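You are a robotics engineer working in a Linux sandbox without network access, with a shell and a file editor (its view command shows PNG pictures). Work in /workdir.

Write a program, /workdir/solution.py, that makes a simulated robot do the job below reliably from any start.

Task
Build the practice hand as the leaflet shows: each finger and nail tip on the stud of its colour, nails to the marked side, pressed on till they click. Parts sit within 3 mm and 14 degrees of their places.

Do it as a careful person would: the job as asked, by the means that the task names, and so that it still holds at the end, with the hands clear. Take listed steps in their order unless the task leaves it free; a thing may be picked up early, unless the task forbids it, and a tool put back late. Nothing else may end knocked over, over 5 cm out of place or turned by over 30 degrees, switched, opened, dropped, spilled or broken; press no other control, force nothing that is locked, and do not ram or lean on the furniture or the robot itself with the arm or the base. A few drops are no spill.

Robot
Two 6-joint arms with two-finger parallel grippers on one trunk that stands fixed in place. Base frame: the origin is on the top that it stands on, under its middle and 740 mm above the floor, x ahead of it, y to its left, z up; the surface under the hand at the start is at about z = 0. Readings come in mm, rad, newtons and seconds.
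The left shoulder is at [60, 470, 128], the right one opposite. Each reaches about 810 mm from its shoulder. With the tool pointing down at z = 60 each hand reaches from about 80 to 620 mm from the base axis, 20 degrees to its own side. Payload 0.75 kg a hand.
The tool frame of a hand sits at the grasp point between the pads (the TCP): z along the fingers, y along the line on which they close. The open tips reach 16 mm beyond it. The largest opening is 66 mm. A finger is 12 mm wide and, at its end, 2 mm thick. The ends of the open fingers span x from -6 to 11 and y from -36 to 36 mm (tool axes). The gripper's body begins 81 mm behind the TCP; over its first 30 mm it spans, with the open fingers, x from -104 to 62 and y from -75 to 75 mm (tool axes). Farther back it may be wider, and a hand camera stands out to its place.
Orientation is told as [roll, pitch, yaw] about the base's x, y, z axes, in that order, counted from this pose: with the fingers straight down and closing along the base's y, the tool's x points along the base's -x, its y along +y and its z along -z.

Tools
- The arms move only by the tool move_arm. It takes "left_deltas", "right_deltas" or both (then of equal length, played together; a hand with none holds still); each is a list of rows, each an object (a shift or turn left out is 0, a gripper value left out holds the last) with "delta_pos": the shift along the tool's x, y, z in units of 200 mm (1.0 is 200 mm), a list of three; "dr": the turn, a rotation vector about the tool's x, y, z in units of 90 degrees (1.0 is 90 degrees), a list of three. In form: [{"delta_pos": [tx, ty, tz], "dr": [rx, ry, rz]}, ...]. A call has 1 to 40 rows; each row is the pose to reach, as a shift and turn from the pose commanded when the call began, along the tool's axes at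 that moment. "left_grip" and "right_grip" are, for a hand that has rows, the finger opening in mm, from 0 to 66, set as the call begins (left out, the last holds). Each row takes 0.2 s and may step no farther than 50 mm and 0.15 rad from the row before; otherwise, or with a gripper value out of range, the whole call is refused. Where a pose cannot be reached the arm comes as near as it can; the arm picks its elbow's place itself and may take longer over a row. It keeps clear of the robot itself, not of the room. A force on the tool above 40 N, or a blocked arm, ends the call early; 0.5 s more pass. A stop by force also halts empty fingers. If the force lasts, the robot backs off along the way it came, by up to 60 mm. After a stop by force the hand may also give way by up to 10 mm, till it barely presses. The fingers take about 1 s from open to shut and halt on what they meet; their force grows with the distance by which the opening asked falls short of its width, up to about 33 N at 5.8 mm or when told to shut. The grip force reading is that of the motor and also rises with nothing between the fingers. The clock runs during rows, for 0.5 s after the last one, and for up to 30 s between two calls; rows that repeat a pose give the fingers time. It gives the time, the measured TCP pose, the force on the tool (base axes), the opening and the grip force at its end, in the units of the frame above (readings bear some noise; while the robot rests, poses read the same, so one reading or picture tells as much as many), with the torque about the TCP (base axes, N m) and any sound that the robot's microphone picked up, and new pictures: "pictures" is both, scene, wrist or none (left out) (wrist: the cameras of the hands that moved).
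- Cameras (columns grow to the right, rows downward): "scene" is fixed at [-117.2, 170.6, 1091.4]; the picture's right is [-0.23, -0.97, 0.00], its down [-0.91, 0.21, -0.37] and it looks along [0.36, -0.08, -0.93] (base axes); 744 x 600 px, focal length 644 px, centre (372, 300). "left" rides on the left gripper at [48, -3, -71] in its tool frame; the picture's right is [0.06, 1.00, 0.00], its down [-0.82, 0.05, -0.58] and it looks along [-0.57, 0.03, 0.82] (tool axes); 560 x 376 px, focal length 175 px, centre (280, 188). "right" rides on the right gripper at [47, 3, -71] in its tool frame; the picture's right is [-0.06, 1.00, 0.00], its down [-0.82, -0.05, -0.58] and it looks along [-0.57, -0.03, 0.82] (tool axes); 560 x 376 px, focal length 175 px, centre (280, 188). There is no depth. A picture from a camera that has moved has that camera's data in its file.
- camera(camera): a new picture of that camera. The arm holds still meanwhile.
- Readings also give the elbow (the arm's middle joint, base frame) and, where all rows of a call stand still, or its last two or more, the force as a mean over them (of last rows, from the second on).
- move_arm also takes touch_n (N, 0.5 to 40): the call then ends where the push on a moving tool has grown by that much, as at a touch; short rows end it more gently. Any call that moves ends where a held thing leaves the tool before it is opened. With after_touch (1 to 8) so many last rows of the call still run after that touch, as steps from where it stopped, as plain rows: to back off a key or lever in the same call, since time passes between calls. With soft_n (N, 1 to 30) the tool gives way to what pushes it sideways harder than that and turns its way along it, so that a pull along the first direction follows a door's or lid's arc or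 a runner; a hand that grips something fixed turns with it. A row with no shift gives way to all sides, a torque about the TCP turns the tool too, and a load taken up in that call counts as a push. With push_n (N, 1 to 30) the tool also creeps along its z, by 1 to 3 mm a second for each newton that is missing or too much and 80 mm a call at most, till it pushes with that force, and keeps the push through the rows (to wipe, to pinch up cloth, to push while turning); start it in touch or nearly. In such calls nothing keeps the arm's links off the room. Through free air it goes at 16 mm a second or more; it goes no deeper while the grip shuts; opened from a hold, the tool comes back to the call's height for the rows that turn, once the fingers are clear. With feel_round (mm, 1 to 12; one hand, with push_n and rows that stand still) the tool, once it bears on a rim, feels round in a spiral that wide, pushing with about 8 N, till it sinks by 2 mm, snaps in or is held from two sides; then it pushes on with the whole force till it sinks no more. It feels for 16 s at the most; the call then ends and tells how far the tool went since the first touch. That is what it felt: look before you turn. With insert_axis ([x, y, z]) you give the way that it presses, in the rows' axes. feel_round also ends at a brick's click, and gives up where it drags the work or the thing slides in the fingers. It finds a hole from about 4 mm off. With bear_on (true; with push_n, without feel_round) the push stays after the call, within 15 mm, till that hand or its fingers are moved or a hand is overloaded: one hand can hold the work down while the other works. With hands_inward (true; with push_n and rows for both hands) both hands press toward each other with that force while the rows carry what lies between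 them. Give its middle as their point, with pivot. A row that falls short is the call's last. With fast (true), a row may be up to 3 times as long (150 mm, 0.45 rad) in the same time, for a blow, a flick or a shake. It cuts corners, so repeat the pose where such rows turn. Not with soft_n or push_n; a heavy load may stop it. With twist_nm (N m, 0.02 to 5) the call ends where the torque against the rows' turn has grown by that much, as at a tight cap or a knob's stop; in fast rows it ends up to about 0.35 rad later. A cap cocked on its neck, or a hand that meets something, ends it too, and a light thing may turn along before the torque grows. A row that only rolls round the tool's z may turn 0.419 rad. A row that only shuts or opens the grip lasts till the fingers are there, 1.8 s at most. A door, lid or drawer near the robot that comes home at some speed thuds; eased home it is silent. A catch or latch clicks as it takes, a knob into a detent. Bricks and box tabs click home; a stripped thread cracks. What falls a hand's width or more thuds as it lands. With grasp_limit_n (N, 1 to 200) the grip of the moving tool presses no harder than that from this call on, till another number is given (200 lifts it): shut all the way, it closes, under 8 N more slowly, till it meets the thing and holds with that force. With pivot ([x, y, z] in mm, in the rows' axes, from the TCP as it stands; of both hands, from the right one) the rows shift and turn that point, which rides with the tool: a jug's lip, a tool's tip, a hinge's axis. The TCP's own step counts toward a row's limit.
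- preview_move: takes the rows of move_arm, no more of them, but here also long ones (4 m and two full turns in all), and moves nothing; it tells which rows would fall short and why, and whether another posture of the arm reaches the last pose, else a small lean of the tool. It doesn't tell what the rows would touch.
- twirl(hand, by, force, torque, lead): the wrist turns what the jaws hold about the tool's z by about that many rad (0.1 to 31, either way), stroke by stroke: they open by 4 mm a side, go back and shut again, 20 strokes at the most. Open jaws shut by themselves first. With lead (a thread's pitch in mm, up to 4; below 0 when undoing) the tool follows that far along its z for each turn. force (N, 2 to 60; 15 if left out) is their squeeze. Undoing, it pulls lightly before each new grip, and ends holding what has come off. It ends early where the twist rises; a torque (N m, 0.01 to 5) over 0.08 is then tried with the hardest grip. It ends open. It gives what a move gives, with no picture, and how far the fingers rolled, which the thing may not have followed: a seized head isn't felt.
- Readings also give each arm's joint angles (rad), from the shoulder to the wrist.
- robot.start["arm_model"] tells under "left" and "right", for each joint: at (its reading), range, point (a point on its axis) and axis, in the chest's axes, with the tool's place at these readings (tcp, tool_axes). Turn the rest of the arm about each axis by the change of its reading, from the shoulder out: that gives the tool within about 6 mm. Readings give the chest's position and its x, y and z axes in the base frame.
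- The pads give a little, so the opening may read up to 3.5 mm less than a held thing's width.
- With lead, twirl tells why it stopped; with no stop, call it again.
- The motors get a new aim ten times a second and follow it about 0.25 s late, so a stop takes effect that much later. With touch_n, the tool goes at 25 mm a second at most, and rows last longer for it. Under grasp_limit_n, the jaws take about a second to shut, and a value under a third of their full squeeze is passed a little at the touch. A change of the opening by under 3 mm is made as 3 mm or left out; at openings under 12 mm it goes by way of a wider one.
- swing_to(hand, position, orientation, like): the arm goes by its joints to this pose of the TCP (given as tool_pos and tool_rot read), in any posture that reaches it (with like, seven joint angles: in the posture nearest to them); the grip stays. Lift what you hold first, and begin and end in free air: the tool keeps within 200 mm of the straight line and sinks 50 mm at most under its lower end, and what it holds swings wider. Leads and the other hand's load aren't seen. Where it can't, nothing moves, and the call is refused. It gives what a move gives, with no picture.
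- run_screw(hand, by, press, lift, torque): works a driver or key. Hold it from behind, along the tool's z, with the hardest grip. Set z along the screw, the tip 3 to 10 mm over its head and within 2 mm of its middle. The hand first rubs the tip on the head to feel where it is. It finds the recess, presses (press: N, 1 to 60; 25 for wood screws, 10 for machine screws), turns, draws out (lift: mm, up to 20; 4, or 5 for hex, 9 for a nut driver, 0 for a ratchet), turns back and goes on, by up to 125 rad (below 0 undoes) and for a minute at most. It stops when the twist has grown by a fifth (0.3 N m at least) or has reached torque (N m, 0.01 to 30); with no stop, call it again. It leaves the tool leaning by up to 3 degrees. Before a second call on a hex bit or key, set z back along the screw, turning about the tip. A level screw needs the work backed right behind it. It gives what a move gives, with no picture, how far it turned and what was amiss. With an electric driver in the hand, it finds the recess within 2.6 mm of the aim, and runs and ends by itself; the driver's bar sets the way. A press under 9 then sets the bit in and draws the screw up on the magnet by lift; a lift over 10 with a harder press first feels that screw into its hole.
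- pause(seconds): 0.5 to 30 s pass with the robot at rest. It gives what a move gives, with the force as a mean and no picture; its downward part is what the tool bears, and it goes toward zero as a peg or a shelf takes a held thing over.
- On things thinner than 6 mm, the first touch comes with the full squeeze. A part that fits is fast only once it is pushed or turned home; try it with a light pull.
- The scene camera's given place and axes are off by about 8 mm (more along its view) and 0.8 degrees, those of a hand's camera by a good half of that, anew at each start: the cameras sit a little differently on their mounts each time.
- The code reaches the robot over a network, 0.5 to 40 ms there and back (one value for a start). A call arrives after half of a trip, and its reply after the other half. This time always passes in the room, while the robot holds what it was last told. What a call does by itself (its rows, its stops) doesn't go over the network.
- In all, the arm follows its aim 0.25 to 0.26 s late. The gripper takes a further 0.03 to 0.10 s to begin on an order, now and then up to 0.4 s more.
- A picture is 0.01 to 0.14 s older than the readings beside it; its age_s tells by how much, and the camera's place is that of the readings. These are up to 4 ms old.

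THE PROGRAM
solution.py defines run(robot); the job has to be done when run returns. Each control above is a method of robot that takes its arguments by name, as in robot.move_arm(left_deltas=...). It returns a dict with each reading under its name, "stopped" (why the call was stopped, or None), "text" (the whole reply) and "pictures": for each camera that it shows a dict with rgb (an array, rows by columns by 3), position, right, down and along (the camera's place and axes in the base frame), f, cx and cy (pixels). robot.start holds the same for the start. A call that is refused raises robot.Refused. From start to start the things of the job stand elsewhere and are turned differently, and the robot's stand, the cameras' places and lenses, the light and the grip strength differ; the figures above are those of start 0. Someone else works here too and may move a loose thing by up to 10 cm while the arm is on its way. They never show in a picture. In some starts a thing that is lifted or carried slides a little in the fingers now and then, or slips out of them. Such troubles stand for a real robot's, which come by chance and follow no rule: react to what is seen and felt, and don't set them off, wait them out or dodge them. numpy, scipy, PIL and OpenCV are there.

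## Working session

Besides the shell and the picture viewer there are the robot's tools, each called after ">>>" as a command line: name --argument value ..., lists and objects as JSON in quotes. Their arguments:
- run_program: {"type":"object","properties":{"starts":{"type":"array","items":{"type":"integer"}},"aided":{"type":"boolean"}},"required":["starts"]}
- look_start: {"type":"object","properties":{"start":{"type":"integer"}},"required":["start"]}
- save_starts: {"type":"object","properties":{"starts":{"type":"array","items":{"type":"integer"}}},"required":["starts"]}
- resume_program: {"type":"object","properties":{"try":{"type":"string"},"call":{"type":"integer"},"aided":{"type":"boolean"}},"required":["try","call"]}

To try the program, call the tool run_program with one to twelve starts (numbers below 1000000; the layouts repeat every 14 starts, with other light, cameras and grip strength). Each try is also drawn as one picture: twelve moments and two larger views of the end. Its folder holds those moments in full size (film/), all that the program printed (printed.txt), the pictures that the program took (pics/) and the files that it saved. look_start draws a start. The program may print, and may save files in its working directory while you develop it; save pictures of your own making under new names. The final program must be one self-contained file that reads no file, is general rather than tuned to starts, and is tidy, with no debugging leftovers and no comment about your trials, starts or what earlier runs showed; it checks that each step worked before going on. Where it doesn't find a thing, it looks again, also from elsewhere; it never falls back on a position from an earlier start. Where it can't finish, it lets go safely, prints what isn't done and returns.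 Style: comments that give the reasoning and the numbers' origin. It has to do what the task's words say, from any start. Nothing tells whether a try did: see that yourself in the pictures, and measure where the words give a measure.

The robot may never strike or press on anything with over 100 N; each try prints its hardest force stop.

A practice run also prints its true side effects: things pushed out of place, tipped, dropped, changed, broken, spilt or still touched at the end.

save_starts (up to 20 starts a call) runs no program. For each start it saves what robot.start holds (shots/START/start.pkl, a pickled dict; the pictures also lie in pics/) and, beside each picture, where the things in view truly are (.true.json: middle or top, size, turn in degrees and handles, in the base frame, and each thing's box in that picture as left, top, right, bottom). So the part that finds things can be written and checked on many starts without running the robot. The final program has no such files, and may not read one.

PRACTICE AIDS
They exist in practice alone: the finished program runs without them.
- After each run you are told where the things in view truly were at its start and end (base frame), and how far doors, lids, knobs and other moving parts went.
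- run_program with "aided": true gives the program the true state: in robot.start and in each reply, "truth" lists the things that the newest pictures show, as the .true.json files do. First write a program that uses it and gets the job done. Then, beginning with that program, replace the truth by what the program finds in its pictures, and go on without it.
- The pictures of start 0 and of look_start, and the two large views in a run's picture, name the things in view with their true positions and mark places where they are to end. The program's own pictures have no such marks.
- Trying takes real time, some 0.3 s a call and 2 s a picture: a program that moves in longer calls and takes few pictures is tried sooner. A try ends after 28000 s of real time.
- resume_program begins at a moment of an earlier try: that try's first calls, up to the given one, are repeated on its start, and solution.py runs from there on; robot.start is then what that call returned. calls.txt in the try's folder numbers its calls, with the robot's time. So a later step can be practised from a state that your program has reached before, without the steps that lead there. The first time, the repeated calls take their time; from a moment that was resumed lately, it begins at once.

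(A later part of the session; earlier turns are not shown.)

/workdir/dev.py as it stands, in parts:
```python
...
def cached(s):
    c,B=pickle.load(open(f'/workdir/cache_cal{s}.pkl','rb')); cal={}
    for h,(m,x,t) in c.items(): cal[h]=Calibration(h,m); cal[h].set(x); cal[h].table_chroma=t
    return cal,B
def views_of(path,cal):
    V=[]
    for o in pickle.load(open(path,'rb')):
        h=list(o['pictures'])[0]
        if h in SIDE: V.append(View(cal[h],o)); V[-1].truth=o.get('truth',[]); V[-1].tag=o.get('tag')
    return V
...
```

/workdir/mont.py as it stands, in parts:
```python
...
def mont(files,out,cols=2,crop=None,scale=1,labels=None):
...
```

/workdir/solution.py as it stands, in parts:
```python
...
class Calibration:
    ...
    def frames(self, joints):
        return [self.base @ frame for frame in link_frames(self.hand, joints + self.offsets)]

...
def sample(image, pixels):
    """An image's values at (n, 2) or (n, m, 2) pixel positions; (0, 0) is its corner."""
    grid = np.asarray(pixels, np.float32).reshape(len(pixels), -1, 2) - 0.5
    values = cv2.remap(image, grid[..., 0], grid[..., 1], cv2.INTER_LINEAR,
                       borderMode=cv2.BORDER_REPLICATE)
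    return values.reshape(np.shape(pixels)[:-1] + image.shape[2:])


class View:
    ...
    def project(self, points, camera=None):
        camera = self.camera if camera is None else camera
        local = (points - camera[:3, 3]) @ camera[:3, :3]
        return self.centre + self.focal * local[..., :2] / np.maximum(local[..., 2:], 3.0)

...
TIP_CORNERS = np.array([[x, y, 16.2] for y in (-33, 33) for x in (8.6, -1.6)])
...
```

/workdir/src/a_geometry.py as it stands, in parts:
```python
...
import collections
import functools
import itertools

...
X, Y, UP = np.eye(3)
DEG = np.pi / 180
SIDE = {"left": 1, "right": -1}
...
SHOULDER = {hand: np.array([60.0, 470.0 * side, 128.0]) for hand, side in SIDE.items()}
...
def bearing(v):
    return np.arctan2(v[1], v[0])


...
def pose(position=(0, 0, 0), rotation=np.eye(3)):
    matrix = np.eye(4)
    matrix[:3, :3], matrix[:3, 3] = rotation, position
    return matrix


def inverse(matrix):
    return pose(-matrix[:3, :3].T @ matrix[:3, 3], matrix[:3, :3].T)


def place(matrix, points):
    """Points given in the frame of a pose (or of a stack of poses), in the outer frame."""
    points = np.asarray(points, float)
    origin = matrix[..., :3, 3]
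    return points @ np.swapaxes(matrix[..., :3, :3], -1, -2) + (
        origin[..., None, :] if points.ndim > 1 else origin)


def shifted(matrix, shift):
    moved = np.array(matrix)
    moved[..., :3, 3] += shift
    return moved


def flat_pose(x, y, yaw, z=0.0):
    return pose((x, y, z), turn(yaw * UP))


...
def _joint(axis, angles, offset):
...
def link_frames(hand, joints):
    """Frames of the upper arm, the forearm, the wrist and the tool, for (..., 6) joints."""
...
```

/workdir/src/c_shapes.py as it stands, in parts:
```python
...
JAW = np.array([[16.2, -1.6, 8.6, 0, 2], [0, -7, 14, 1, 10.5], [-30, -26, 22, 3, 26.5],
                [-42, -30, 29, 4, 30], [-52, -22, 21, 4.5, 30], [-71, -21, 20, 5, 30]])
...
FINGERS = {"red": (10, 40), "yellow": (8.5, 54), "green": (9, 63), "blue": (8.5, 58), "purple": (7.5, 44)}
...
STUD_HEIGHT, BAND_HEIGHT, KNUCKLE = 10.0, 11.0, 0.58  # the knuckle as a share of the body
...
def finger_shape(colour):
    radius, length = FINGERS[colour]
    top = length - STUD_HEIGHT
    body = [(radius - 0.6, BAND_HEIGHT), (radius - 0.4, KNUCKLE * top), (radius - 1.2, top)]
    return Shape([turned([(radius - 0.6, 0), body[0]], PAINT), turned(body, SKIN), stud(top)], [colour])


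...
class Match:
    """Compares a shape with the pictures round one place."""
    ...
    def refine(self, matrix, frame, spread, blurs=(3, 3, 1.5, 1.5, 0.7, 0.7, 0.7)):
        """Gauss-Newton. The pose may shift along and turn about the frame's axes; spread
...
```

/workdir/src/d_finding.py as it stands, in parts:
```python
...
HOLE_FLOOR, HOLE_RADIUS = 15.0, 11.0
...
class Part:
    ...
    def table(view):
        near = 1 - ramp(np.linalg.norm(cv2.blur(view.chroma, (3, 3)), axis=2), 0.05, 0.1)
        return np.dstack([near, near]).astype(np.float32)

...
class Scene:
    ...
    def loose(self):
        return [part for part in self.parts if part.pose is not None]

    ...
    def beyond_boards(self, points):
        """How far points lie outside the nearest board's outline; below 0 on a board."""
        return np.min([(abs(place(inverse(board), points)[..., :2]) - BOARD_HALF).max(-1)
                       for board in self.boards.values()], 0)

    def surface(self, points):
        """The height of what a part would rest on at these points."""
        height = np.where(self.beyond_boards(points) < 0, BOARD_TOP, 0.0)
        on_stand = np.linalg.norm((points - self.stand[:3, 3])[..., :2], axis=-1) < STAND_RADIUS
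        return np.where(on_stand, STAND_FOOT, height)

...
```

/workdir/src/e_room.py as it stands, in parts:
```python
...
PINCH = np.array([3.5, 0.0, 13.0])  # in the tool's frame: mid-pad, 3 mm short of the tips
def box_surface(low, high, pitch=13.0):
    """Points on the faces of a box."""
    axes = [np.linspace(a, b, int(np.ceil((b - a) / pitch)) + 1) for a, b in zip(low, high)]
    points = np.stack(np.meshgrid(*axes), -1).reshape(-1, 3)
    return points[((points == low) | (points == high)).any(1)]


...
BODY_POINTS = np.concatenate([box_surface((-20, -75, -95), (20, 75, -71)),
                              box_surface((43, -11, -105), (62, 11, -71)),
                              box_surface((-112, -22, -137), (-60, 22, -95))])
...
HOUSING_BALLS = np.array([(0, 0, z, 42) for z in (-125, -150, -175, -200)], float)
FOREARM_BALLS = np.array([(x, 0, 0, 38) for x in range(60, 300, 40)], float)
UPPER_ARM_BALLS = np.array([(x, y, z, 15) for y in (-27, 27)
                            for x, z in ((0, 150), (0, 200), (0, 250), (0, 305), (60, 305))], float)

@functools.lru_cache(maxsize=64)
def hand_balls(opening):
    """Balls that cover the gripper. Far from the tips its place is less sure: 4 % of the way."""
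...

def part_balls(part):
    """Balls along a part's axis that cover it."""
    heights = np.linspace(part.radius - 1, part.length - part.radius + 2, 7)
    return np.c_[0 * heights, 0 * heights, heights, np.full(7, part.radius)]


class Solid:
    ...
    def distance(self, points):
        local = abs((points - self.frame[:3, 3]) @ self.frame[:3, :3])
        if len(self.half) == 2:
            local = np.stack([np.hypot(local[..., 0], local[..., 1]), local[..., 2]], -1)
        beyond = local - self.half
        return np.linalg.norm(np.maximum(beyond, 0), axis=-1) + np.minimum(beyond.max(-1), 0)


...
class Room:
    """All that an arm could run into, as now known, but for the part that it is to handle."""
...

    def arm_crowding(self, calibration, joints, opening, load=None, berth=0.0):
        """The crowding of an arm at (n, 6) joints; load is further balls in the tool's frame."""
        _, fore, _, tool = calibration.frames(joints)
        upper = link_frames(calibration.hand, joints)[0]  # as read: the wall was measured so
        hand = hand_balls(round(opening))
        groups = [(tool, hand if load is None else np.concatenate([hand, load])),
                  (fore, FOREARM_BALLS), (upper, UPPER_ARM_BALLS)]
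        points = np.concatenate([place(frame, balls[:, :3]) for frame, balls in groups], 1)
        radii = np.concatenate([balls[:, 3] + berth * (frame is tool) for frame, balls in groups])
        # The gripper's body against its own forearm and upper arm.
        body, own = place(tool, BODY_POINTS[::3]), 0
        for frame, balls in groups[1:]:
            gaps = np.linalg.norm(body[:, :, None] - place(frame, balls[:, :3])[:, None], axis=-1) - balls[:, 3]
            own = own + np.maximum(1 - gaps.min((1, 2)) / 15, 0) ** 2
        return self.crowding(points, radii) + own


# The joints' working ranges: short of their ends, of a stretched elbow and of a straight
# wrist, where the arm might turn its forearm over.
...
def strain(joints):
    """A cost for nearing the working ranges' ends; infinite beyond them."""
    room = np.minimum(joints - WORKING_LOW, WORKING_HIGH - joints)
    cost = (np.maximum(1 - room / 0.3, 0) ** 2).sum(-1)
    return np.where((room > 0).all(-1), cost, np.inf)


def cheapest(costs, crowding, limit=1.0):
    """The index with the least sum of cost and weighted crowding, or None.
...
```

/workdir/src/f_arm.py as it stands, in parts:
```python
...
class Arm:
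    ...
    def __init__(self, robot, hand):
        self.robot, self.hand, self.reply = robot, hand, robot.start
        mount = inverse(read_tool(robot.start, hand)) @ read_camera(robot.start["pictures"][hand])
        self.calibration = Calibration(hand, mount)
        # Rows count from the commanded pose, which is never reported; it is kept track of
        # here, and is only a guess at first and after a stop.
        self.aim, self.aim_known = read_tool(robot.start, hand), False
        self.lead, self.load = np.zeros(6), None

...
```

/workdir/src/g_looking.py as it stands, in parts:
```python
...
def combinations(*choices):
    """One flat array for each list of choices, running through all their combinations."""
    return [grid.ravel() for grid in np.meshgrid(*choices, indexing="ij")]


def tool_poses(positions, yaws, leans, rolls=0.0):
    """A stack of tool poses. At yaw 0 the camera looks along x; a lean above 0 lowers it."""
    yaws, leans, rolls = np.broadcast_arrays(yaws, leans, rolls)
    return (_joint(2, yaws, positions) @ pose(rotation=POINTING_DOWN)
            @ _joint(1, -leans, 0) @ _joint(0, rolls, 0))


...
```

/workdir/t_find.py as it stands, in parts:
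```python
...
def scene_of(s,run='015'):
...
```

View /workdir/start0/pics/000_scene.png

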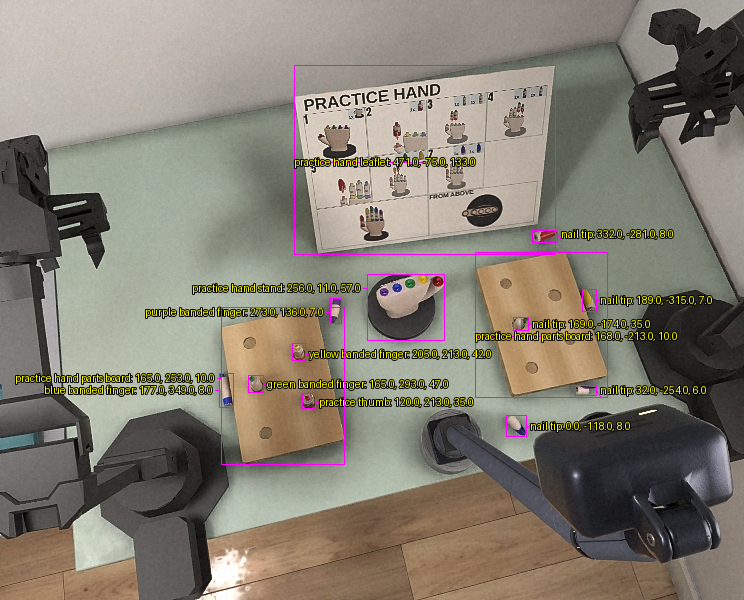

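```bash
cd /workdir; cat mklay.py mont.py; python3 -c "
import pickle
L=pickle.load(open('layouts.pkl','rb'))
for s in range(14):
    l=L[s]; print(s,' '.join('%s(%d,%d,%d|%d)'%(k,*l[k]['centre'],l[k].get('tilt',0)) for k in ['Fr','Fy','Fg','Fb','Fp','Nr','Ny','Ng','Nb','Np'] if k in l),'S',l['S']['centre'][:2],l['S']['yaw'])
print(L[0]['Nr'])
"; cat exp/e8.py | head -60
```

```text
from dev import *
SZ={(20,40):'Fr',(17,54):'Fy',(18,63):'Fg',(17,58):'Fb',(15,44):'Fp',(18,42):'Nr',(16,38):'Ny',(17,40):'Ng',(16,37):'Nb',(14,35):'Np'}
def key(t):
    if 'size' not in t: return None
    k=SZ.get((t['size'][0],t['size'][2]))
    if k: return k
    if 'board' in t['name']: return 'BL' if t['centre'][1]>0 else 'BR'
    if 'stand' in t['name']: return 'S'
    if t['name']=='practice hand leaflet': return 'L'
if __name__=='__main__':
  LAY={}
  for s in range(14):
    T=[t for f in glob.glob(f'shots/{s}/pics/*.true.json') for t in json.load(open(f))['things']]
    for f in glob.glob(f'runs/006_start{s}/log.pkl'): T+=[t for o in pickle.load(open(f,'rb')) for t in o.get('truth',[])]
    LAY[s]={key(t):t for t in T[::-1] if key(t)}
  pickle.dump(LAY,open('layouts.pkl','wb'))
  ims=[]
  for s,L in LAY.items():
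    im=np.full((430,700,3),230,np.uint8); P=lambda p:(np.array([350-0.8*p[1],350-0.8*p[0]])*16).astype(np.int32)
    def poly(pts,c): cv2.fillConvexPoly(im,np.array([P(p) for p in pts]),c,cv2.LINE_AA,4)
    def box(c,yaw,a,b): return [np.array(c)+i*a*heading(yaw)+j*b*heading(yaw+np.pi/2) for i,j in((1,1),(1,-1),(-1,-1),(-1,1))]
    for k in('BL','BR'): poly(box(L[k]['centre'],L[k]['yaw']*DEG,85,120),(210,170,110))
    poly(box(L['L']['centre'],L['L']['yaw']*DEG,210,96),(255,255,255))
    S=L['S']; c=np.array(S['centre'])+7*heading(S['yaw']*DEG); cv2.circle(im,tuple(P(c)),int(62*.8*16),(40,40,40),-1,cv2.LINE_AA,4); poly(box(S['centre']-7*heading(S['yaw']*DEG),S['yaw']*DEG,62,10),(200,170,150))
    for c,r in(((0,0),45),((60,470),100),((60,-470),100)): cv2.circle(im,tuple(P(c)),int(r*.8*16),(120,120,120),-1,cv2.LINE_AA,4)
    txt=[]
    for k,t in L.items():
        if k[0] not in 'FN': continue
        col=dict(r=(220,0,0),y=(200,200,0),g=(0,150,0),b=(0,0,220),p=(150,0,200))[k[1]]; r=t['size'][0]/2
        if t['tilt']<10: cv2.circle(im,tuple(P(t['centre'])),int(r*.8*16),col,-1,cv2.LINE_AA,4)
        else:
            poly(box(t['centre'],t['yaw']*DEG,r,t['size'][2]/2),col)
            B=L['BL' if t['centre'][1]>0 else 'BR']; loc=place(inverse(flat_pose(*B['centre'][:2],B['yaw']*DEG+np.pi/2)),t['centre']); d=abs(loc[:2])-BOARD_HALF
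            gap=np.linalg.norm(np.maximum(d,0))+min(d.max(),0)-r; a=(t['yaw']-B['yaw']+(0 if d[1]>d[0] else 90)+90)%180-90
            if gap<16: txt.append('%s g%.0f a%.0f z%.0f t%d'%(k,gap,a,t['centre'][2],t['tilt']))
    print(s,'; '.join(txt)); ims.append(im)
  mont(ims,'v/a.png',cols=3,scale=0.85)
import sys
from PIL import Image, ImageDraw
def mont(files,out,cols=2,crop=None,scale=1,labels=None):
    ims=[]
    for i,f in enumerate(files):
        im=Image.open(f).convert('RGB') if isinstance(f,str) else Image.fromarray(f)
        if crop: im=im.crop(crop)
        if scale!=1: im=im.resize((int(im.width*scale),int(im.height*scale)),Image.BICUBIC)
        ImageDraw.Draw(im).text((3,3),labels[i] if labels else (f.split('/')[-1] if isinstance(f,str) else str(i)),fill=(255,255,0))
        ims.append(im)
    w=max(i.width for i in ims);h=max(i.height for i in ims)
    rows=(len(ims)+cols-1)//cols
    W=Image.new('RGB',(w*cols,h*rows))
    for i,im in enumerate(ims): W.paste(im,((i%cols)*w,(i//cols)*h))
    W.save(out)
0 Fr(120,213,35|0) Fy(205,213,42|0) Fg(165,293,47|0) Fb(177,349,8|90) Fp(273,136,7|90) Nr(332,-281,8|99) Ny(189,-315,7|99) Ng(169,-174,35|0) Nb(0,-118,8|87) Np(32,-254,6|99) S [256.0, 11.0] 96.0
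1 Fr(354,197,10|89) Fy(209,154,8|89) Fg(15,262,9|90) Fb(156,128,8|90) Fp(37,224,8|89) Nr(312,-266,9|90) Ny(163,-110,9|86) Ng(307,-315,9|87) Nb(187,-218,34|0) Np(122,-285,33|0) S [175.0, 3.0] 150.0
2 Fr(63,184,35|0) Fy(51,112,8|90) Fg(196,251,47|0) Fb(-14,283,8|90) Fp(262,301,7|90) Nr(5,-204,8|99) Ny(54,-220,34|0) Ng(119,-170,8|99) Nb(227,-170,7|99) Np(-20,-296,6|99) S [147.0, -27.0] -82.0
3 Fr(295,300,10|89) Fy(208,205,42|0) Fg(245,286,47|0) Fb(28,197,8|90) Fp(125,203,37|0) Nr(273,-346,10|87) Ny(80,-148,7|99) Ng(154,-126,7|99) Nb(228,-177,34|0) Np(203,-127,6|100) S [257.0, 44.0] -116.0
4 Fr(79,137,10|90) Fy(136,351,8|89) Fg(248,274,47|0) Fb(25,288,16|72) Fp(114,214,37|0) Nr(205,-257,36|0) Ny(132,-96,7|99) Ng(220,-122,7|99) Nb(198,-319,7|99) Np(122,-320,6|99) S [167.0, 33.0] -71.0
5 Fr(30,123,10|89) Fy(214,99,8|90) Fg(155,300,9|90) Fb(106,92,8|90) Fp(37,292,8|89) Nr(31,-207,8|99) Ny(35,-274,8|90) Ng(187,-362,9|86) Nb(245,-227,34|0) Np(287,-175,6|99) S [188.0, -30.0] 102.0
6 Fr(126,206,35|0) Fy(211,210,42|0) Fg(249,349,9|90) Fb(189,359,8|90) Fp(301,256,7|90) Nr(203,-257,36|0) Ny(44,-310,7|99) Ng(304,-144,9|86) Nb(60,-101,8|87) Np(245,-179,33|0) S [152.0, 24.0] -90.0
7 Fr(112,202,35|0) Fy(264,325,8|89) Fg(242,273,47|0) Fb(24,196,8|90) Fp(128,336,7|90) Nr(303,-284,8|99) Ny(268,-112,7|99) Ng(27,-211,8|90) Nb(181,-340,8|90) Np(162,-177,33|0) S [199.0, 26.0] -103.0
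8 Fr(20,213,35|0) Fy(105,213,42|0) Fg(126,349,9|90) Fb(55,352,8|90) Fp(210,196,7|90) Nr(105,-257,36|0) Ny(199,-183,7|99) Ng(111,-311,9|88) Nb(137,-78,7|99) Np(118,-113,6|99) S [148.0, 6.0] -100.0
9 Fr(94,205,35|0) Fy(178,219,42|0) Fg(204,305,47|0) Fb(46,278,44|0) Fp(108,342,8|89) Nr(64,-118,8|99) Ny(172,-311,7|99) Ng(243,-112,9|87) Nb(246,-200,7|99) Np(72,-330,7|90) S [141.0, 28.0] -7.0
10 Fr(235,157,10|89) Fy(203,328,28|90) Fg(311,300,9|90) Fb(33,151,8|90) Fp(68,341,7|90) Nr(226,-260,36|0) Ny(114,-113,8|90) Ng(125,-326,9|86) Nb(63,-157,7|99) Np(142,-255,33|0) S [174.0, 16.0] 139.0
11 Fr(169,365,10|90) Fy(245,156,8|89) Fg(317,222,9|90) Fb(301,179,8|90) Fp(125,354,16|64) Nr(205,-257,36|0) Ny(235,-337,7|99) Ng(165,-177,35|0) Nb(208,-115,7|99) Np(23,-262,6|99) S [164.0, 28.0] 75.0
12 Fr(120,213,35|0) Fy(219,347,8|89) Fg(245,293,47|0) Fb(147,150,8|90) Fp(205,213,37|0) Nr(206,-245,36|0) Ny(65,-215,34|0) Ng(224,-314,9|86) Nb(214,-156,34|0) Np(60,-154,6|99) S [209.0, 11.0] -178.0
13 Fr(294,332,10|89) Fy(199,202,42|0) Fg(242,281,47|0) Fb(82,286,44|0) Fp(232,335,8|89) Nr(231,-91,9|90) Ny(35,-208,7|99) Ng(251,-384,7|99) Nb(305,-204,19|0) Np(105,-312,6|99) S [253.0, -2.0] -134.0
{'name': 'nail tip', 'centre': [332.0, -281.0, 8.0], 'size': [18.0, 19.0, 42.0], 'yaw': -178.0, 'tilt': 99, 'foot_top_z': [-8.0, 25.0], 'box': [532, 230, 557, 242]}
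def run(robot):
    b=C(robot); h='left'
    R=tool(-53); b.go(h,[163,292,200],R,sw=True,n=1); b.move(h,grip=36); b.go(h,[163,292,105],R)
    b.go(h,[163,292,43],R); show(b,h,'at')
    b.move(h,grip=0,hold=5); show(b,h,'grip')
    b.go(h,[165,293,180],R,n=1)
    R=tool(-84); b.go(h,[254,7,175],R); t=show(b,h,'over')
    p=b.true(h)[0]+np.array([256.5,6.3,104+31.5+20])-t['centre']; b.go(h,p,R,n=3); t=show(b,h,'servo'); print(p)
    b.save()
```

```bash
cd /workdir; export OMP_NUM_THREADS=1 OPENBLAS_NUM_THREADS=1; cat > /tmp/t.py <<'E'
import sys; sys.path.insert(0,'/workdir')
from dev import *
L=pickle.load(open('runs/005_start0/log.pkl','rb'))
ims=[]
for i in (7,11,15,17,21,23,25,27,29):
    o=L[i]; h=list(o['pictures'])[0]; ims.append(o['pictures'][h]['rgb'])
mont(ims,'v/a.png',cols=3)
E
python3 /tmp/t.py
```

```text
(no output)
```

View /workdir/v/a.png

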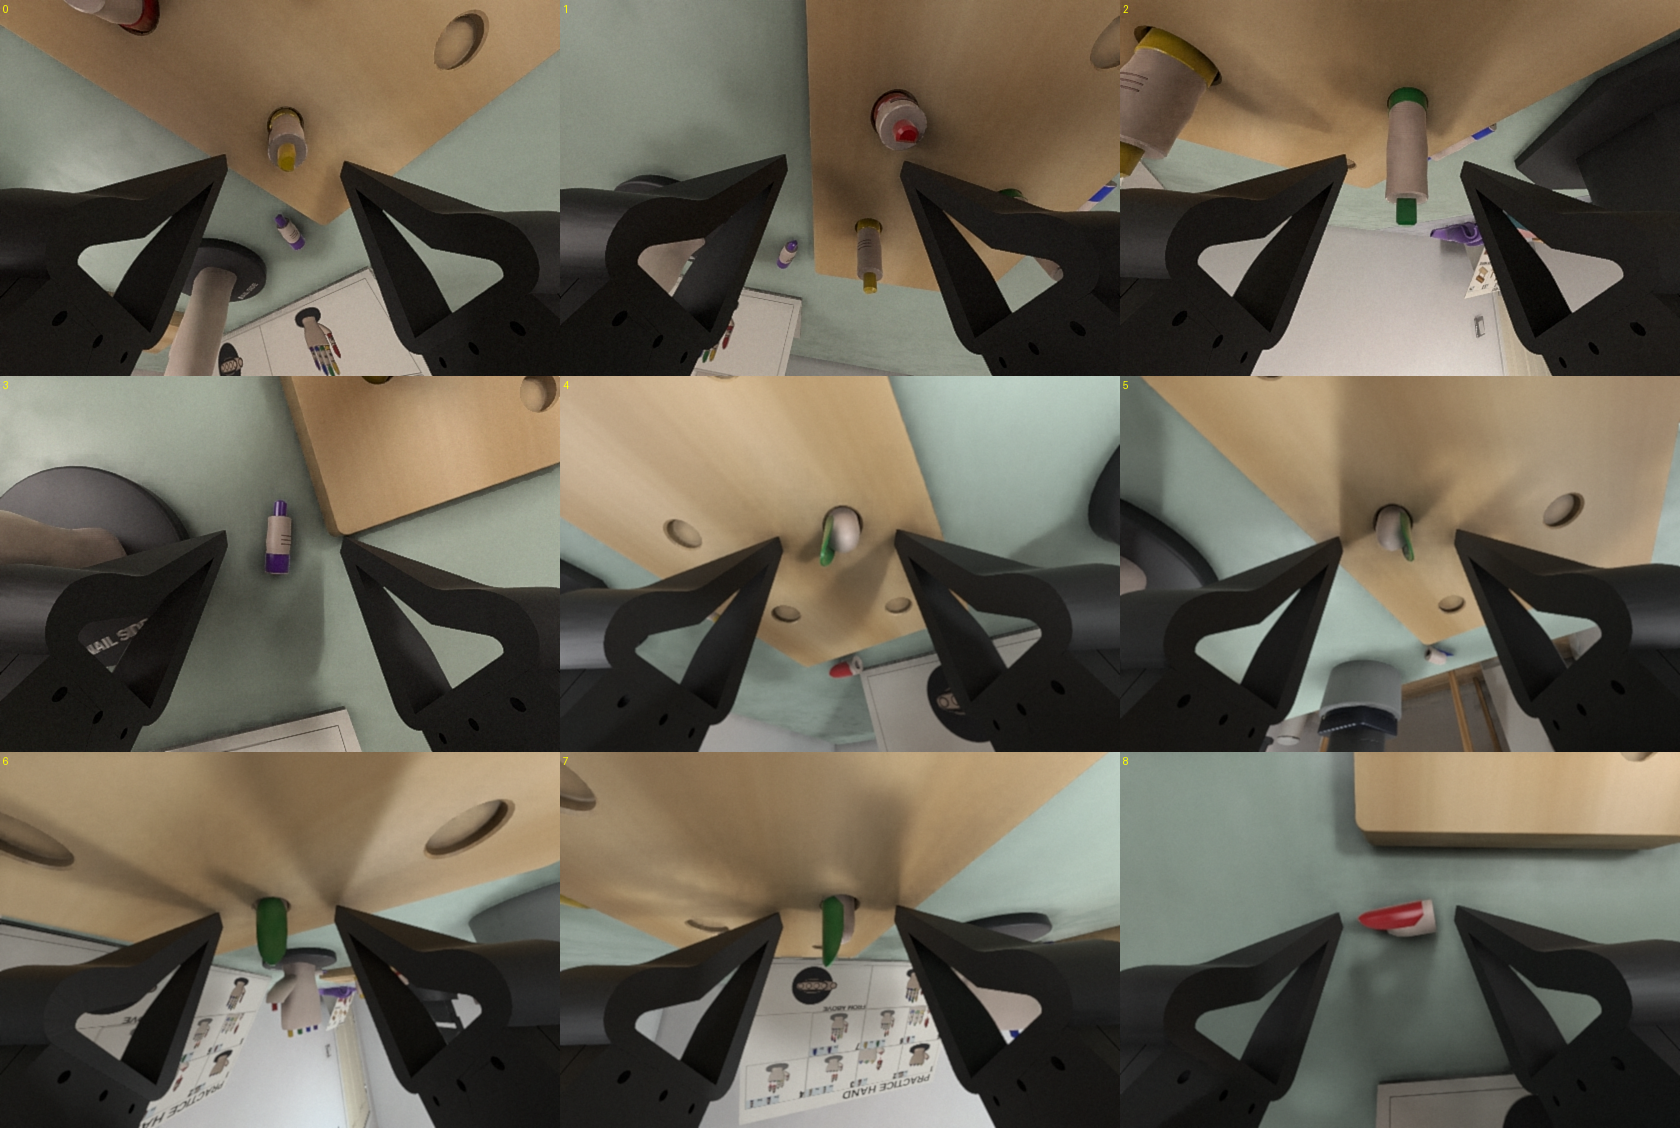

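```bash
cd /workdir; python3 - <<'E'
import re
s=open('src/e_room.py').read()
old=s[s.index('@functools.lru_cache'):s.index('def part_balls')]
new='''def hand_balls():
    """Balls that cover the shut gripper, and the way that each goes as it opens (-1, 0, 1)."""
    points = [np.c_[BODY_POINTS, np.zeros(len(BODY_POINTS))]]
    for z in (16.2, 12, 8, 4, 0, -6, -12, -18, -24, -30, -36, -42, -52, -62):
        low, high, inner, outer = (np.interp(-z, -JAW[:, 0], column) for column in JAW.T[1:])
        ring = box_surface((low, inner, z), (high, outer, z), 8.0)
        ring = ring[np.isin(ring[:, 0], (low, high)) | np.isin(ring[:, 1], (inner, outer))]
        points += [np.c_[ring * [1, side, 1], np.full(len(ring), side)] for side in (1, -1)]
    points, sides = np.split(np.concatenate(points), [3], axis=1)
    # Far from the tips the gripper's place is less sure: by 4 % of the way.
    slack = 0.04 * np.maximum(np.linalg.norm(points - PINCH, axis=1) - 45, 0)
    return np.concatenate([np.c_[points, slack], HOUSING_BALLS]), np.r_[sides[:, 0], [0] * len(HOUSING_BALLS)]


HAND_BALLS, HAND_SIDES = hand_balls()


'''
s=s.replace(old,new)
old=s[s.index('    def arm_crowding'):s.index('# The joints\' working ranges')]
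new='''    def free_space(self, points):
        """The distance from points to the nearest thing other than the table."""
        return np.min([solid.distance(points) for solid in self.solids[1:]], 0)

    def arm_crowding(self, calibration, joints, opening, load=np.zeros((0, 4)), berth=0.0):
        """The crowding of an arm at (n, 6) joints; load is further balls in the tool's frame."""
        _, fore, _, tool = calibration.frames(joints)
        upper = link_frames(calibration.hand, joints)[0]  # as read: the wall was measured so
        hand = HAND_BALLS[:, :3] + np.multiply.outer(opening / 2 * np.ones(len(joints)), HAND_SIDES)[..., None] * Y
        links = np.concatenate([place(fore, FOREARM_BALLS[:, :3]), place(upper, UPPER_ARM_BALLS[:, :3])], 1)
        link_radii = np.r_[FOREARM_BALLS[:, 3], UPPER_ARM_BALLS[:, 3]]
        points = np.concatenate([place(tool, hand), place(tool, load[:, :3]), links], 1)
        radii = np.r_[HAND_BALLS[:, 3] + berth, load[:, 3] + berth, link_radii]
        # The gripper's body against its own forearm and upper arm.
        gaps = np.linalg.norm(place(tool, BODY_POINTS[::3])[:, :, None] - links[:, None], axis=-1) - link_radii
        return self.crowding(points, radii) + np.maximum(1 - gaps.min((1, 2)) / 15, 0) ** 2


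'''
s=s.replace(old,new)
open('src/e_room.py','w').write(s)
s=open('src/a_geometry.py').read().replace('import functools\n','');open('src/a_geometry.py','w').write(s)
s=open('src/f_arm.py').read().replace('self.lead, self.load = np.zeros(6), None','self.lead, self.load = np.zeros(6), np.zeros((0, 4))');open('src/f_arm.py','w').write(s)
E
cat > src/h_planning.py <<'E'
# --------------------------------------------------------------------------------------
# Choosing how to take a part and where to put it
# --------------------------------------------------------------------------------------

# The grasp is the tool's pose in the part's frame; the opening is that on the way in.
Plan = collections.namedtuple("Plan", "arm grasp opening")
RELEASE_GAP = 7.0  # by how much the jaws open beyond a part that they leave on the stand


def grasp_poses(heights, yaws, leans, reaches=None):
    """Tool poses in a part's frame. The pinch lies on the part's axis at that height, or
    is set back so that the tips' foremost corner just reaches so far past the axis."""
    tools = tool_poses(np.zeros(3), yaws, leans)
    tools[:, :3, 3] = np.outer(heights, UP) - tools[:, :3, :3] @ PINCH
    if reaches is not None:
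        corner = TIP_CORNERS[0] - PINCH
        beyond = corner[2] * abs(np.sin(leans)) + corner[0] * abs(np.cos(leans)) - reaches
        tools[:, :3, 3] -= (np.sign(leans) * beyond)[:, None] * np.c_[np.cos(yaws), np.sin(yaws), 0 * yaws]
    return tools


def side_grasps(part, heights, rolls, leans, reaches):
    """Grasps from above on a lying part; a roll turns them about its axis."""
    upward = bearing(part.pose[2, :3])
    return grasp_poses(heights, upward + rolls + np.pi * (leans > 0), leans, reaches)


def withdrawn(tools, distance):
    """The tools drawn back by the steepest way that keeps a part midway between the jaws."""
    closing = tools[..., :3, 1]
    up = UP - closing * closing[..., 2:]
    return shifted(tools, distance * up / np.linalg.norm(up, axis=-1, keepdims=True))


def headroom(part, upright):
    """How far the jaws have to rise from a grasp to be well clear of the part."""
    return part.length if upright else 2 * part.radius + 12


def best_choice(costs, stations):
    """The best index, or None. Each station is (arm, room, tool poses, openings): for a
    choice to do, its pose has to be in reach and clear at every station."""
    joints = [arm.calibration.joints(tools) for arm, _, tools, _ in stations]

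    def crowding(i):
        return np.max([room.arm_crowding(arm.calibration, q[i], np.broadcast_to(openings, len(q))[i])
                       for q, (arm, room, _, openings) in zip(joints, stations)], 0)

    return cheapest(costs + np.max([strain(q) for q in joints], 0), crowding)


class Planner:
    """The choices for one part in the scene as it now stands."""

    def __init__(self, scene, part, arms):
        self.scene, self.part, self.room = scene, part, Room(scene, part)
        self.arms = sorted(arms, key=lambda arm: np.linalg.norm(SHOULDER[arm.hand] - part.pose[:3, 3]))

    def visit(self, arm, tools, openings, upright):
        """The stations of going down to tool poses and up again."""
        rise = headroom(self.part, upright)
        return [(arm, self.room, withdrawn(tools, share * rise), openings) for share in (0, 0.5, 1)]

    def choose(self, grasps, costs, gaps, here=True, seat=False):
        """The best of the grasps for where the part is, for its seat, or for both."""
        part = self.part
        openings = 2 * part.radius + gaps
        for arm in self.arms:
            stations = self.visit(arm, part.pose @ grasps, openings, part.upright()) if here else []
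            if seat:
                stations += self.visit(arm, self.scene.stand @ part.seat @ grasps, 2 * part.radius + RELEASE_GAP, True)
            best = best_choice(costs + (14 - gaps) / 5, stations)
            if best is not None:
                return Plan(arm, grasps[best], openings[best])
        return None

    def for_seat(self, here=True):
        """A grasp of an upright part that also serves to press it on.

        It is low, since a part that is pinched high up keels over under the push, and it
        closes about across the row of studs, where the neighbours leave room.
        """
        low = 11.0 if self.part.is_nail else 13.0
        height, half, skew, lean, gap = combinations(
            (0, 1.5, 3), (0, np.pi), np.array([0, -12, 12, -24, 24]) * DEG, np.arange(-30, 31, 6) * DEG, (14, 9))
        costs = height / 3 + abs(skew) / (20 * DEG) + (lean / (15 * DEG)) ** 2
        return self.choose(grasp_poses(low + height, half + skew, lean), costs, gap, here, seat=True)

    def for_carrying(self):
        """Any grasp of an upright part."""
        height, yaw, lean, gap = combinations(
            (13, 16), np.arange(0, 360, 15) * DEG, np.arange(-40, 41, 10) * DEG, (14, 9))
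        return self.choose(grasp_poses(height, yaw, lean), (lean / (25 * DEG)) ** 2, gap)

    def for_lying(self, leans):
        """A grasp of a lying part, with one of these angles between the tool and its axis."""
        part = self.part
        # A nail tip is only round below its dome; a finger is held near its middle.
        middle = 12.0 if part.is_nail else 0.45 * part.length
        aside, roll, lean, reach, gap = combinations(
            (0, -2, 2) if part.is_nail else (0, -5, 5), np.array([0, -12, 12, -24, 24]) * DEG,
            np.array(leans) * DEG, (5.5, 4.5, 3.5, 2.5), (14, 9, 6))
        costs = 0.4 * (aside != 0) + abs(roll) / (25 * DEG) + (5.5 - reach) / 1.2
        return self.choose(side_grasps(part, middle + aside, roll, lean, reach), costs, gap)

    def for_dragging(self):
        """A way to drag a lying part out of a corner: the plan, and the shift.

        The half open jaws are set on the part's two shoulders, within its own width.
        """
        part, radius = self.part, self.part.radius - 1
        way, length = combinations(np.arange(0, 360, 15) * DEG, (15, 25, 40, 60))
        shifts = length[:, None] * np.c_[np.cos(way), np.sin(way), 0 * way]
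        axis = place(part.pose, part_balls(part)[:, :3])
        shares = np.linspace(0, 1, 9)[:, None, None, None]
        space = self.room.free_space(axis + shares * shifts[:, None]).min(2) - part.radius
        free = (space > np.minimum(space[0], 3) - 0.7).all(0) & (space[-1] > 9)
        shift_costs = (length / 30 + np.maximum(22 - space[-1], 0) / 3)[free]
        if not free.any():
            return None, None
        roll, lean, side, k = combinations(np.array([0, -12, 12, -24, 24]) * DEG, np.arange(-30, 31, 15) * DEG,
                                           (1, -1), np.argsort(shift_costs)[:24])
        grasps = side_grasps(part, np.full(len(k), 12.0 if part.is_nail else 0.4 * part.length),
                             roll, side * (np.pi / 2 + lean), -0.66 * radius)
        costs = shift_costs[k] + abs(roll) / (20 * DEG) + abs(lean) / (15 * DEG)
        tools, opening = part.pose @ grasps, 1.5 * radius
        for arm in self.arms:
            best = best_choice(costs, self.visit(arm, tools, opening, False)
                               + self.visit(arm, shifted(tools, shifts[free][k]), opening, False))
            if best is not None:
                return Plan(arm, grasps[best], opening), shifts[free][k[best]]
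        return None, None

    def resting_place(self, arm, grasp, attitude, after):
        """A free place for the held part, turned any way about the vertical from that
        attitude (a pose), where the plan that comes after can take it up again."""
        part, scene = self.part, self.scene
        x, y = combinations(np.arange(-20, 380, 18), np.arange(-380, 381, 18))
        spots = np.c_[x, y, 0 * x].astype(float)
        spots[:, 2] = scene.surface(spots)
        upright = part.upright(attitude)
        extent = part.radius if upright else part.length / 2
        edge = scene.beyond_boards(spots)
        holes = np.linalg.norm((spots[:, None] - scene.holes())[..., :2], axis=-1).min(1)
        space = self.room.free_space(spots + 50 * UP)
        # The arm is most at ease, from all sides, about 380 mm from its shoulder.
        costs = (((np.linalg.norm((spots - SHOULDER[arm.hand])[:, :2], axis=1) - 380) / 70) ** 2
                 + np.linalg.norm(spots - arm.tool[:3, 3], axis=1) / 200 + (edge > 0))
        for other in scene.loose():
            if other is not part:
                costs += np.maximum(90 - np.linalg.norm(spots - place(other.pose, other.middle), axis=1), 0) / 15
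        good = np.flatnonzero(((edge < -extent - 8) | (edge > extent + 30)) & (space > 49.9 - 30)
                              & (holes > HOLE_RADIUS + extent + 5) & (costs < 9))
        k, yaw = combinations(good[np.argsort(costs[good])[:70]], np.arange(0, 360, 15) * DEG)
        lowest = place(attitude, part.shape.corners)[:, 2].min()
        places = _joint(2, yaw, spots[k]) @ shifted(attitude, -place(attitude, part.middle) * [1, 1, 0] - lowest * UP)
        best = best_choice(costs[k], self.visit(arm, places @ grasp, 2 * part.radius + 16, upright)
                           + self.visit(after.arm, places @ after.grasp, after.opening, upright))
        return None if best is None else places[best]


E
cat > t_plan.py <<'E'
from t_find import *
class A:
    def __init__(s,c): s.calibration=c; s.hand=c.hand; s.tool=pose((200,250*SIDE[c.hand],100))
def desc(p,pl):
    g=pl.grasp; lean=np.degrees(np.arctan2(-g[2,0],-g[2,2])); T=p.pose@g
    return '%s lean%.0f h%.0f o%.0f roll%.0f'%(pl.arm.hand[0],lean,place(g,PINCH)[2],pl.opening-2*p.radius,np.degrees(np.arcsin(T[2,1])))
for s in map(int,sys.argv[1:]):
    sc,cal,V=scene_of(s); arms=[A(c) for c in cal.values()]
    for p,T in zip(sc.parts,pickle.load(open(f'cache_parts{s}.pkl','rb'))): p.pose=T
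    out=[];t=time.time()
    for p in sc.parts:
        k=('N' if p.is_nail else 'F')+p.colour[0]
        if p.pose is not None:
            P=Planner(sc,p,arms); after=P.for_seat(False); o=k+' seat[%s]'%(desc(p,after)[:11] if after else 'NONE')
            if p.upright():
                pl=P.for_seat()
                if pl: o+=' direct '+desc(p,pl)
                else:
                    pl=P.for_carrying(); o+=' carry '+(desc(p,pl) if pl else 'NONE')
                    if pl and after: o+=' '+str(P.resting_place(pl.arm,pl.grasp,pose(),after) is not None)
            else:
                for n in range(3):
                    pl=P.for_lying((45,52,60,-38,-45))
                    if pl:
                        R=P.resting_place(pl.arm,pl.grasp,pose(),after) if after else None
                        o+=' up '+desc(p,pl)+(' at(%d,%d,%d)'%tuple(R[:3,3]) if R is not None else ' NOPLACE'); break
                    pl=P.for_lying((75,90,105,120,-60,-75,-90,-105,-120))
                    if pl: o+=' lay '+desc(p,pl); break
                    pl,sh=P.for_dragging()
                    if pl is None: o+=' STUCK'; break
                    o+=' drag%.0f '%np.linalg.norm(sh)+desc(p,pl); p.pose=shifted(p.pose,sh)
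            out.append(o)
        p.pose=None; p.mounted=True
    print(s,round(time.time()-t),'\n   '.join(out))
E
export OMP_NUM_THREADS=1 OPENBLAS_NUM_THREADS=1; python3 t_plan.py 0 1 3 > /tmp/a.txt 2>&1 & python3 t_plan.py 5 11 13; wait; cat /tmp/a.txt
```

```text
5 114 Fr seat[l lean6 h13] drag25 l lean-75 h16 o-6 roll-0 up l lean-45 h18 o14 roll12 at(250,196,20)
   Fy seat[l lean6 h13] lay l lean-105 h19 o6 roll12
   Fg seat[l lean6 h13] drag25 l lean90 h25 o-6 roll-12 up l lean60 h28 o6 roll-0 at(250,160,20)
   Fb seat[l lean-0 h1] up l lean60 h21 o6 roll-0 at(250,160,20)
   Fp seat[l lean-0 h1] up l lean60 h15 o14 roll12 at(250,160,20)
   Nr seat[r lean-0 h1] lay r lean105 h12 o6 roll-24
   Ny seat[r lean-0 h1] drag25 r lean90 h12 o-6 roll-24 up r lean60 h12 o6 roll0 at(160,-200,20)
   Ng seat[r lean-0 h1] drag25 r lean90 h12 o-6 roll24 up r lean60 h12 o9 roll-0 at(160,-200,20)
   Nb seat[r lean-0 h1] direct r lean-0 h11 o14 roll0
   Np seat[r lean-0 h1] up r lean60 h12 o14 roll-12 at(268,-200,20)
11 142 Fr seat[l lean-0 h1] up l lean60 h18 o14 roll-12 at(160,196,20)
   Fy seat[l lean-0 h1] drag25 l lean-90 h22 o-6 roll24 up l lean60 h19 o6 roll12 at(178,196,20)
   Fg seat[l lean-0 h1] lay l lean105 h23 o6 roll0
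   Fb seat[l lean-0 h1] drag60 l lean-90 h23 o-6 roll-0 up l lean60 h26 o14 roll12 at(268,196,20)
   Fp seat[l lean-0 h1] up l lean60 h20 o14 roll-0 at(268,196,20)
   Nr seat[r lean-0 h1] direct r lean-0 h11 o14 roll0
   Ny seat[r lean-0 h1] up r lean-45 h12 o9 roll0 at(268,-200,20)
   Nb seat[r lean6 h11] drag15 r lean90 h12 o-6 roll-0 lay r lean-90 h12 o14 roll0
   Np seat[r lean12 h1] up r lean60 h12 o14 roll-0 at(214,-164,20)
13 50 Fr seat[l lean-0 h1] up l lean-45 h23 o6 roll23 at(340,214,0)
   Fy seat[l lean-0 h1] direct l lean-0 h13 o14 roll0
   Fg seat[l lean-0 h1] direct l lean-0 h13 o14 roll0
   Fb seat[l lean-0 h1] direct l lean-0 h13 o14 roll0
   Fp seat[l lean-6 h1] drag25 l lean-90 h18 o-5 roll-24 up l lean60 h20 o6 roll-0 at(250,178,20)
   Nr seat[r lean12 h1] up r lean60 h12 o9 roll0 at(232,-164,20)
   Ny seat[r lean6 h11] drag25 r lean-90 h12 o-6 roll-12 up r lean60 h12 o14 roll-0 at(232,-164,20)
   Ng seat[r lean6 h11] up r lean60 h12 o14 roll-0 at(232,-164,20)
   Nb seat[r lean-0 h1] direct r lean18 h14 o9 roll0
   Np seat[r lean-0 h1] drag25 r lean-120 h12 o-5 roll24 lay r lean-120 h12 o14 roll12
0 58 Fr seat[l lean6 h13] direct l lean6 h13 o14 roll0
   Fy seat[l lean-0 h1] direct l lean-0 h13 o14 roll0
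   Fg seat[l lean-0 h1] direct l lean-0 h13 o14 roll0
   Fb seat[l lean-0 h1] drag25 l lean60 h23 o-6 roll-24 up l lean60 h26 o9 roll-0 at(250,232,20)
   Fp seat[l lean-0 h1] up l lean60 h20 o14 roll-12 at(250,196,20)
   Nr seat[r lean-0 h1] up r lean60 h14 o6 roll12 at(250,-146,20)
   Ny seat[r lean-0 h1] drag25 r lean75 h12 o-6 roll12 up r lean60 h12 o14 roll0 at(250,-146,20)
   Ng seat[l lean-0 h1] STUCK
   Nb seat[r lean-6 h1] up r lean-45 h12 o14 roll-0 at(268,-164,20)
   Np seat[r lean-12 h] up r lean-45 h14 o6 roll-12 at(268,-164,20)
1 88 Fr seat[l lean-0 h1] up l lean52 h23 o6 roll-12 at(268,232,20)
   Fy seat[l lean-0 h1] drag40 l lean-90 h22 o-6 roll-12 up l lean-45 h24 o14 roll-0 at(268,196,20)
   Fg seat[l lean-0 h1] up l lean60 h23 o14 roll12 at(268,196,20)
   Fb seat[l lean-0 h1] up l lean60 h26 o14 roll-12 at(268,196,20)
   Fp seat[l lean-0 h1] drag25 l lean-90 h18 o-5 roll-24 up l lean-45 h15 o14 roll-12 at(268,196,20)
   Nr seat[r lean-0 h1] drag25 r lean90 h12 o-6 roll12 up r lean60 h12 o14 roll-0 at(286,-218,20)
   Ny seat[r lean-0 h1] lay r lean75 h12 o14 roll-0
   Ng seat[r lean-0 h1] up r lean-45 h14 o14 roll-0 at(286,-218,20)
   Nb seat[l lean-0 h1] lay l lean120 h10 o14 roll23
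   Np seat[r lean-0 h1] direct r lean-6 h12 o14 roll0
3 137 Fr seat[l lean-0 h1] drag40 l lean90 h16 o-6 roll24 up l lean45 h18 o14 roll-0 at(178,106,0)
   Fy seat[l lean-0 h1] direct l lean-0 h13 o14 roll0
   Fg seat[l lean-0 h1] direct l lean-0 h13 o14 roll0
   Fb seat[l lean-0 h1] up l lean60 h26 o6 roll-12 at(268,196,20)
   Fp seat[l lean-0 h1] direct l lean-0 h13 o14 roll0
   Nr seat[r lean24 h1] up r lean60 h12 o14 roll12 at(250,-254,20)
   Ny seat[r lean18 h1] drag60 r lean105 h12 o-6 roll-24 up r lean-45 h12 o14 roll0 at(322,-200,0)
   Ng seat[r lean12 h1] up r lean60 h10 o6 roll-24 at(124,-164,20)
   Nb seat[r lean12 h1] lay r lean105 h12 o14 roll0
   Np seat[r lean-0 h1] drag25 r lean-105 h12 o-5 roll24 up r lean-45 h12 o6 roll12 at(232,-146,20)
```

```bash
cd /workdir; cat t_crease.py; tail -20 runs/015_start0/printed.txt; head -12 runs/015_start0/calls.txt | cut -c1-200; grep -c . runs/010_start0/printed.txt; grep -n -A6 "feel_round" exp/*.py | head -30
```

```text
from dev import *
cal,B=cached(0); V=views_of('runs/005_start0/log.pkl',cal)
LAY=pickle.load(open('layouts.pkl','rb'))[0]
def w2(p):
    k='left' if p[1]>0 else 'right'; T=LAY['BL' if p[1]>0 else 'BR']
    return B[k]@inverse(flat_pose(*T['centre'][:2],(T['yaw']+90)*DEG))
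def st(k):
    t=LAY[k]; return w2(t['centre'])@flat_pose(*t['centre'][:2],t['yaw']*DEG,15)
ims=[]
for c,k,idx in (('yellow','Fy',[6,7,8]),('green','Fg',[13,14,15,16])):
  r,L=FINGERS[c]
  for i in idx:
    v=V[i]; T=st(k); m=Match([v],finger_shape(c),T); T=m.refine(T,T,[2,2,1,0,0,0])
    a=np.arange(-180,180,2)*DEG; z=np.arange(L-10,0,-.25)
    P=np.stack(np.broadcast_arrays(r*np.sin(a),-r*np.cos(a),z[:,None]),-1)
    U=sample(v.rgb,v.project(place(T,P.reshape(-1,3))).reshape(*P.shape[:2],2))
    e=place(inverse(T),v.eye); print(c,i,e.round(),np.degrees(np.arctan2(e[0],-e[1])).round())
    vis=(np.sin(a)*e[0]-np.cos(a)*e[1]>r); U=(U*vis[None,:,None]).astype(np.uint8)
    u=v.project(place(T,[0,0,L/2])); 
    ims.append(np.hstack([cv2.resize(U,(360,240)),crop(v.rgb,*u,40,3)]))
mont(ims,'v/a.png',cols=2)
    job.survey(); say([(p.name,p.pose is not None) for p in job.scene.parts if p.pose is None],round(_time.time()-T0))
    ~~~~~~~~~~^^
  File "solution.py", line 1302, in survey
    views += self.low_views("right") + self.low_views("left")
                                       ~~~~~~~~~~~~~~^^^^^^^^
  File "solution.py", line 1278, in low_views
    arm, board, views = self.use(hand), self.scene.boards[hand], []
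                        ~~~~~~~~^^^^^^
  File "solution.py", line 1215, in use
    self.park()
    ~~~~~~~~~^^
  File "solution.py", line 1221, in park
    self.go_near(self.arms[self.busy], PARKED)
    ~~~~~~~~~~~~^^^^^^^^^^^^^^^^^^^^^^^^^^^^^^
  File "solution.py", line 1236, in go_near
    arm.travel(tools[best], room, WIDE_OPEN)
    ~~~~~~~~~~^^^^^^^^^^^^^^^^^^^^^^^^^^^^^^
  File "solution.py", line 1175, in travel
    raise Setback(f"the {self.hand} arm finds no clear way")
<run_path>.Setback: the right arm finds no clear way
1 0.9 s swing_to
2 3.5 s move_arm
3 4.2 s move_arm
4 7.7 s move_arm
5 8.4 s move_arm
6 11.9 s move_arm
7 12.7 s move_arm
8 16.6 s move_arm
9 17.3 s move_arm
10 19.2 s move_arm
11 19.9 s move_arm
12 21.8 s move_arm
5
exp/e6.py:6:        b.move(h,hold=2,push_n=15,feel_round=3); print(b.o['time'],b.true(h)[0],b.o['left_force'],ex(b))
exp/e6.py-7-        heard='snap' in b.o['text']
exp/e6.py-8-        t=show(b,h,'post')
exp/e6.py-9-        if heard: break
exp/e6.py-10-        p,Q=b.pose(h); b.swing(h,p+[0,0,30],Q)
exp/e6.py-11-    b.move(h,grip=30,hold=3); show(b,h,'open')
exp/e6.py-12-    b.save()
```

```bash
cd /workdir; export OMP_NUM_THREADS=1 OPENBLAS_NUM_THREADS=1; cat > /tmp/t.py <<'E'
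import sys; sys.path.insert(0,'/workdir')
from dev import *
cal,B=cached(0); V=views_of('runs/005_start0/log.pkl',cal)
LAY=pickle.load(open('layouts.pkl','rb'))[0]
def w2(p):
    k='left' if p[1]>0 else 'right'; T=LAY['BL' if p[1]>0 else 'BR']
    return B[k]@inverse(flat_pose(*T['centre'][:2],(T['yaw']+90)*DEG))
def st(k):
    t=LAY[k]; return w2(t['centre'])@flat_pose(*t['centre'][:2],t['yaw']*DEG,15)
np.set_printoptions(precision=0,linewidth=250)
for c,k,idx in (('yellow','Fy',[6,7,8]),('green','Fg',[13,14,15,16])):
  r,L=FINGERS[c]
  for i in idx:
    v=V[i]; T=st(k); m=Match([v],finger_shape(c),T); T=m.refine(T,T,[2,2,1,0,0,0])
    a=np.arange(-90,90,6)*DEG; z=KNUCKLE*(L-10)+np.arange(-7,7.1,.5)
    P=np.stack(np.broadcast_arrays((r-.5)*np.sin(a),-(r-.5)*np.cos(a),z[:,None]),-1)
    U=sample(v.brightness,v.project(place(T,P.reshape(-1,3))).reshape(*P.shape[:2],2))
    e=place(inverse(T),v.eye); print(c,i,'az',np.degrees(np.arctan2(e[0],-e[1])).round(),'zen',np.degrees(np.arctan2(np.hypot(*e[:2]),e[2]-z.mean())).round(),np.linalg.norm(e).round())
    d=abs(z-z.mean()); on=U[d<2.6].mean(0); off=U[d>4.4].mean(0); vis=(np.sin(a)*e[0]-np.cos(a)*e[1]>r)
    print(' '.join('%3d'%x if w else '  .' for x,w in zip(100*(1-on/off),vis)))
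    mid=(abs(a)<.4)&vis
    if mid.any(): print('    z:',' '.join('%3d'%x for x in 100*U[:,mid].mean(1)/off[mid].mean()))
E
python3 /tmp/t.py
```

```text
yellow 6 az -166.0 zen 21.0 117.0
  .   .   .   .   .   .   .   .   .   .   .   .   .   .   .   .   .   .   .   .   .   .   .   .   .   .   .   .   .   .
yellow 7 az -85.0 zen 19.0 115.0
  0  -1  -1  -1  -2  -2  -1  -2   0   0  -1  -1   0   0   .   .   .   .   .   .   .   .   .   .   .   .   .   .   .   .
    z: 102 102 102 101 101 101 100 100 100 100 100 100 100 100  99  99  98  98  97  97  97  97  97  97  97  97  98  98  98
yellow 8 az 10.0 zen 15.0 119.0
  .   .   .   .   .  -2   0   2  -5  -9  -9 -11 -13 -14 -16 -15 -17 -17 -13 -14 -13 -13  -4   0   0   0   0   1   0   .
    z:  77  78  79  81  83  85  89  94  99 104 108 111 113 115 117 118 119 119 119 119 119 119 119 118 118 118 118 118 119
green 13 az 98.0 zen 21.0 117.0
  .   .   .   .   .   .   .   .   .   .   .   .   .   .   .   .   .   .   .   .   0  -3  -6  -8  -1   0   0   0   0  -1
green 14 az 14.0 zen 21.0 115.0
  .   .   .   .   .   .  -9 -20  -8   6  14  22  26  26  22  15  17  23  26  26  28  13   3   1   2   0  -2  -4  -5  -3
    z:  98  97  94  91  87  84  80  77  74  72  70  68  68  69  71  74  79  85  92  98 102 105 106 107 107 107 107 107 107
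green 15 az -175.0 zen 55.0 100.0
  .   .   .   .   .   .   .   .   .   .   .   .   .   .   .   .   .   .   .   .   .   .   .   .   .   .   .   .   .   .
green 16 az 50.0 zen 59.0 102.0
  .   .   .   .   .   .   .   .   .   .  11  13  14  14  14  15  15  13  11  10   2   0   0   0   0   2   2   4   2   1
    z: 102 102 102  99  94  87  83  88  94  92  84  79  82  91  93  86  76  74  86  96  99  99 100 101 101 101 101 101 101
```

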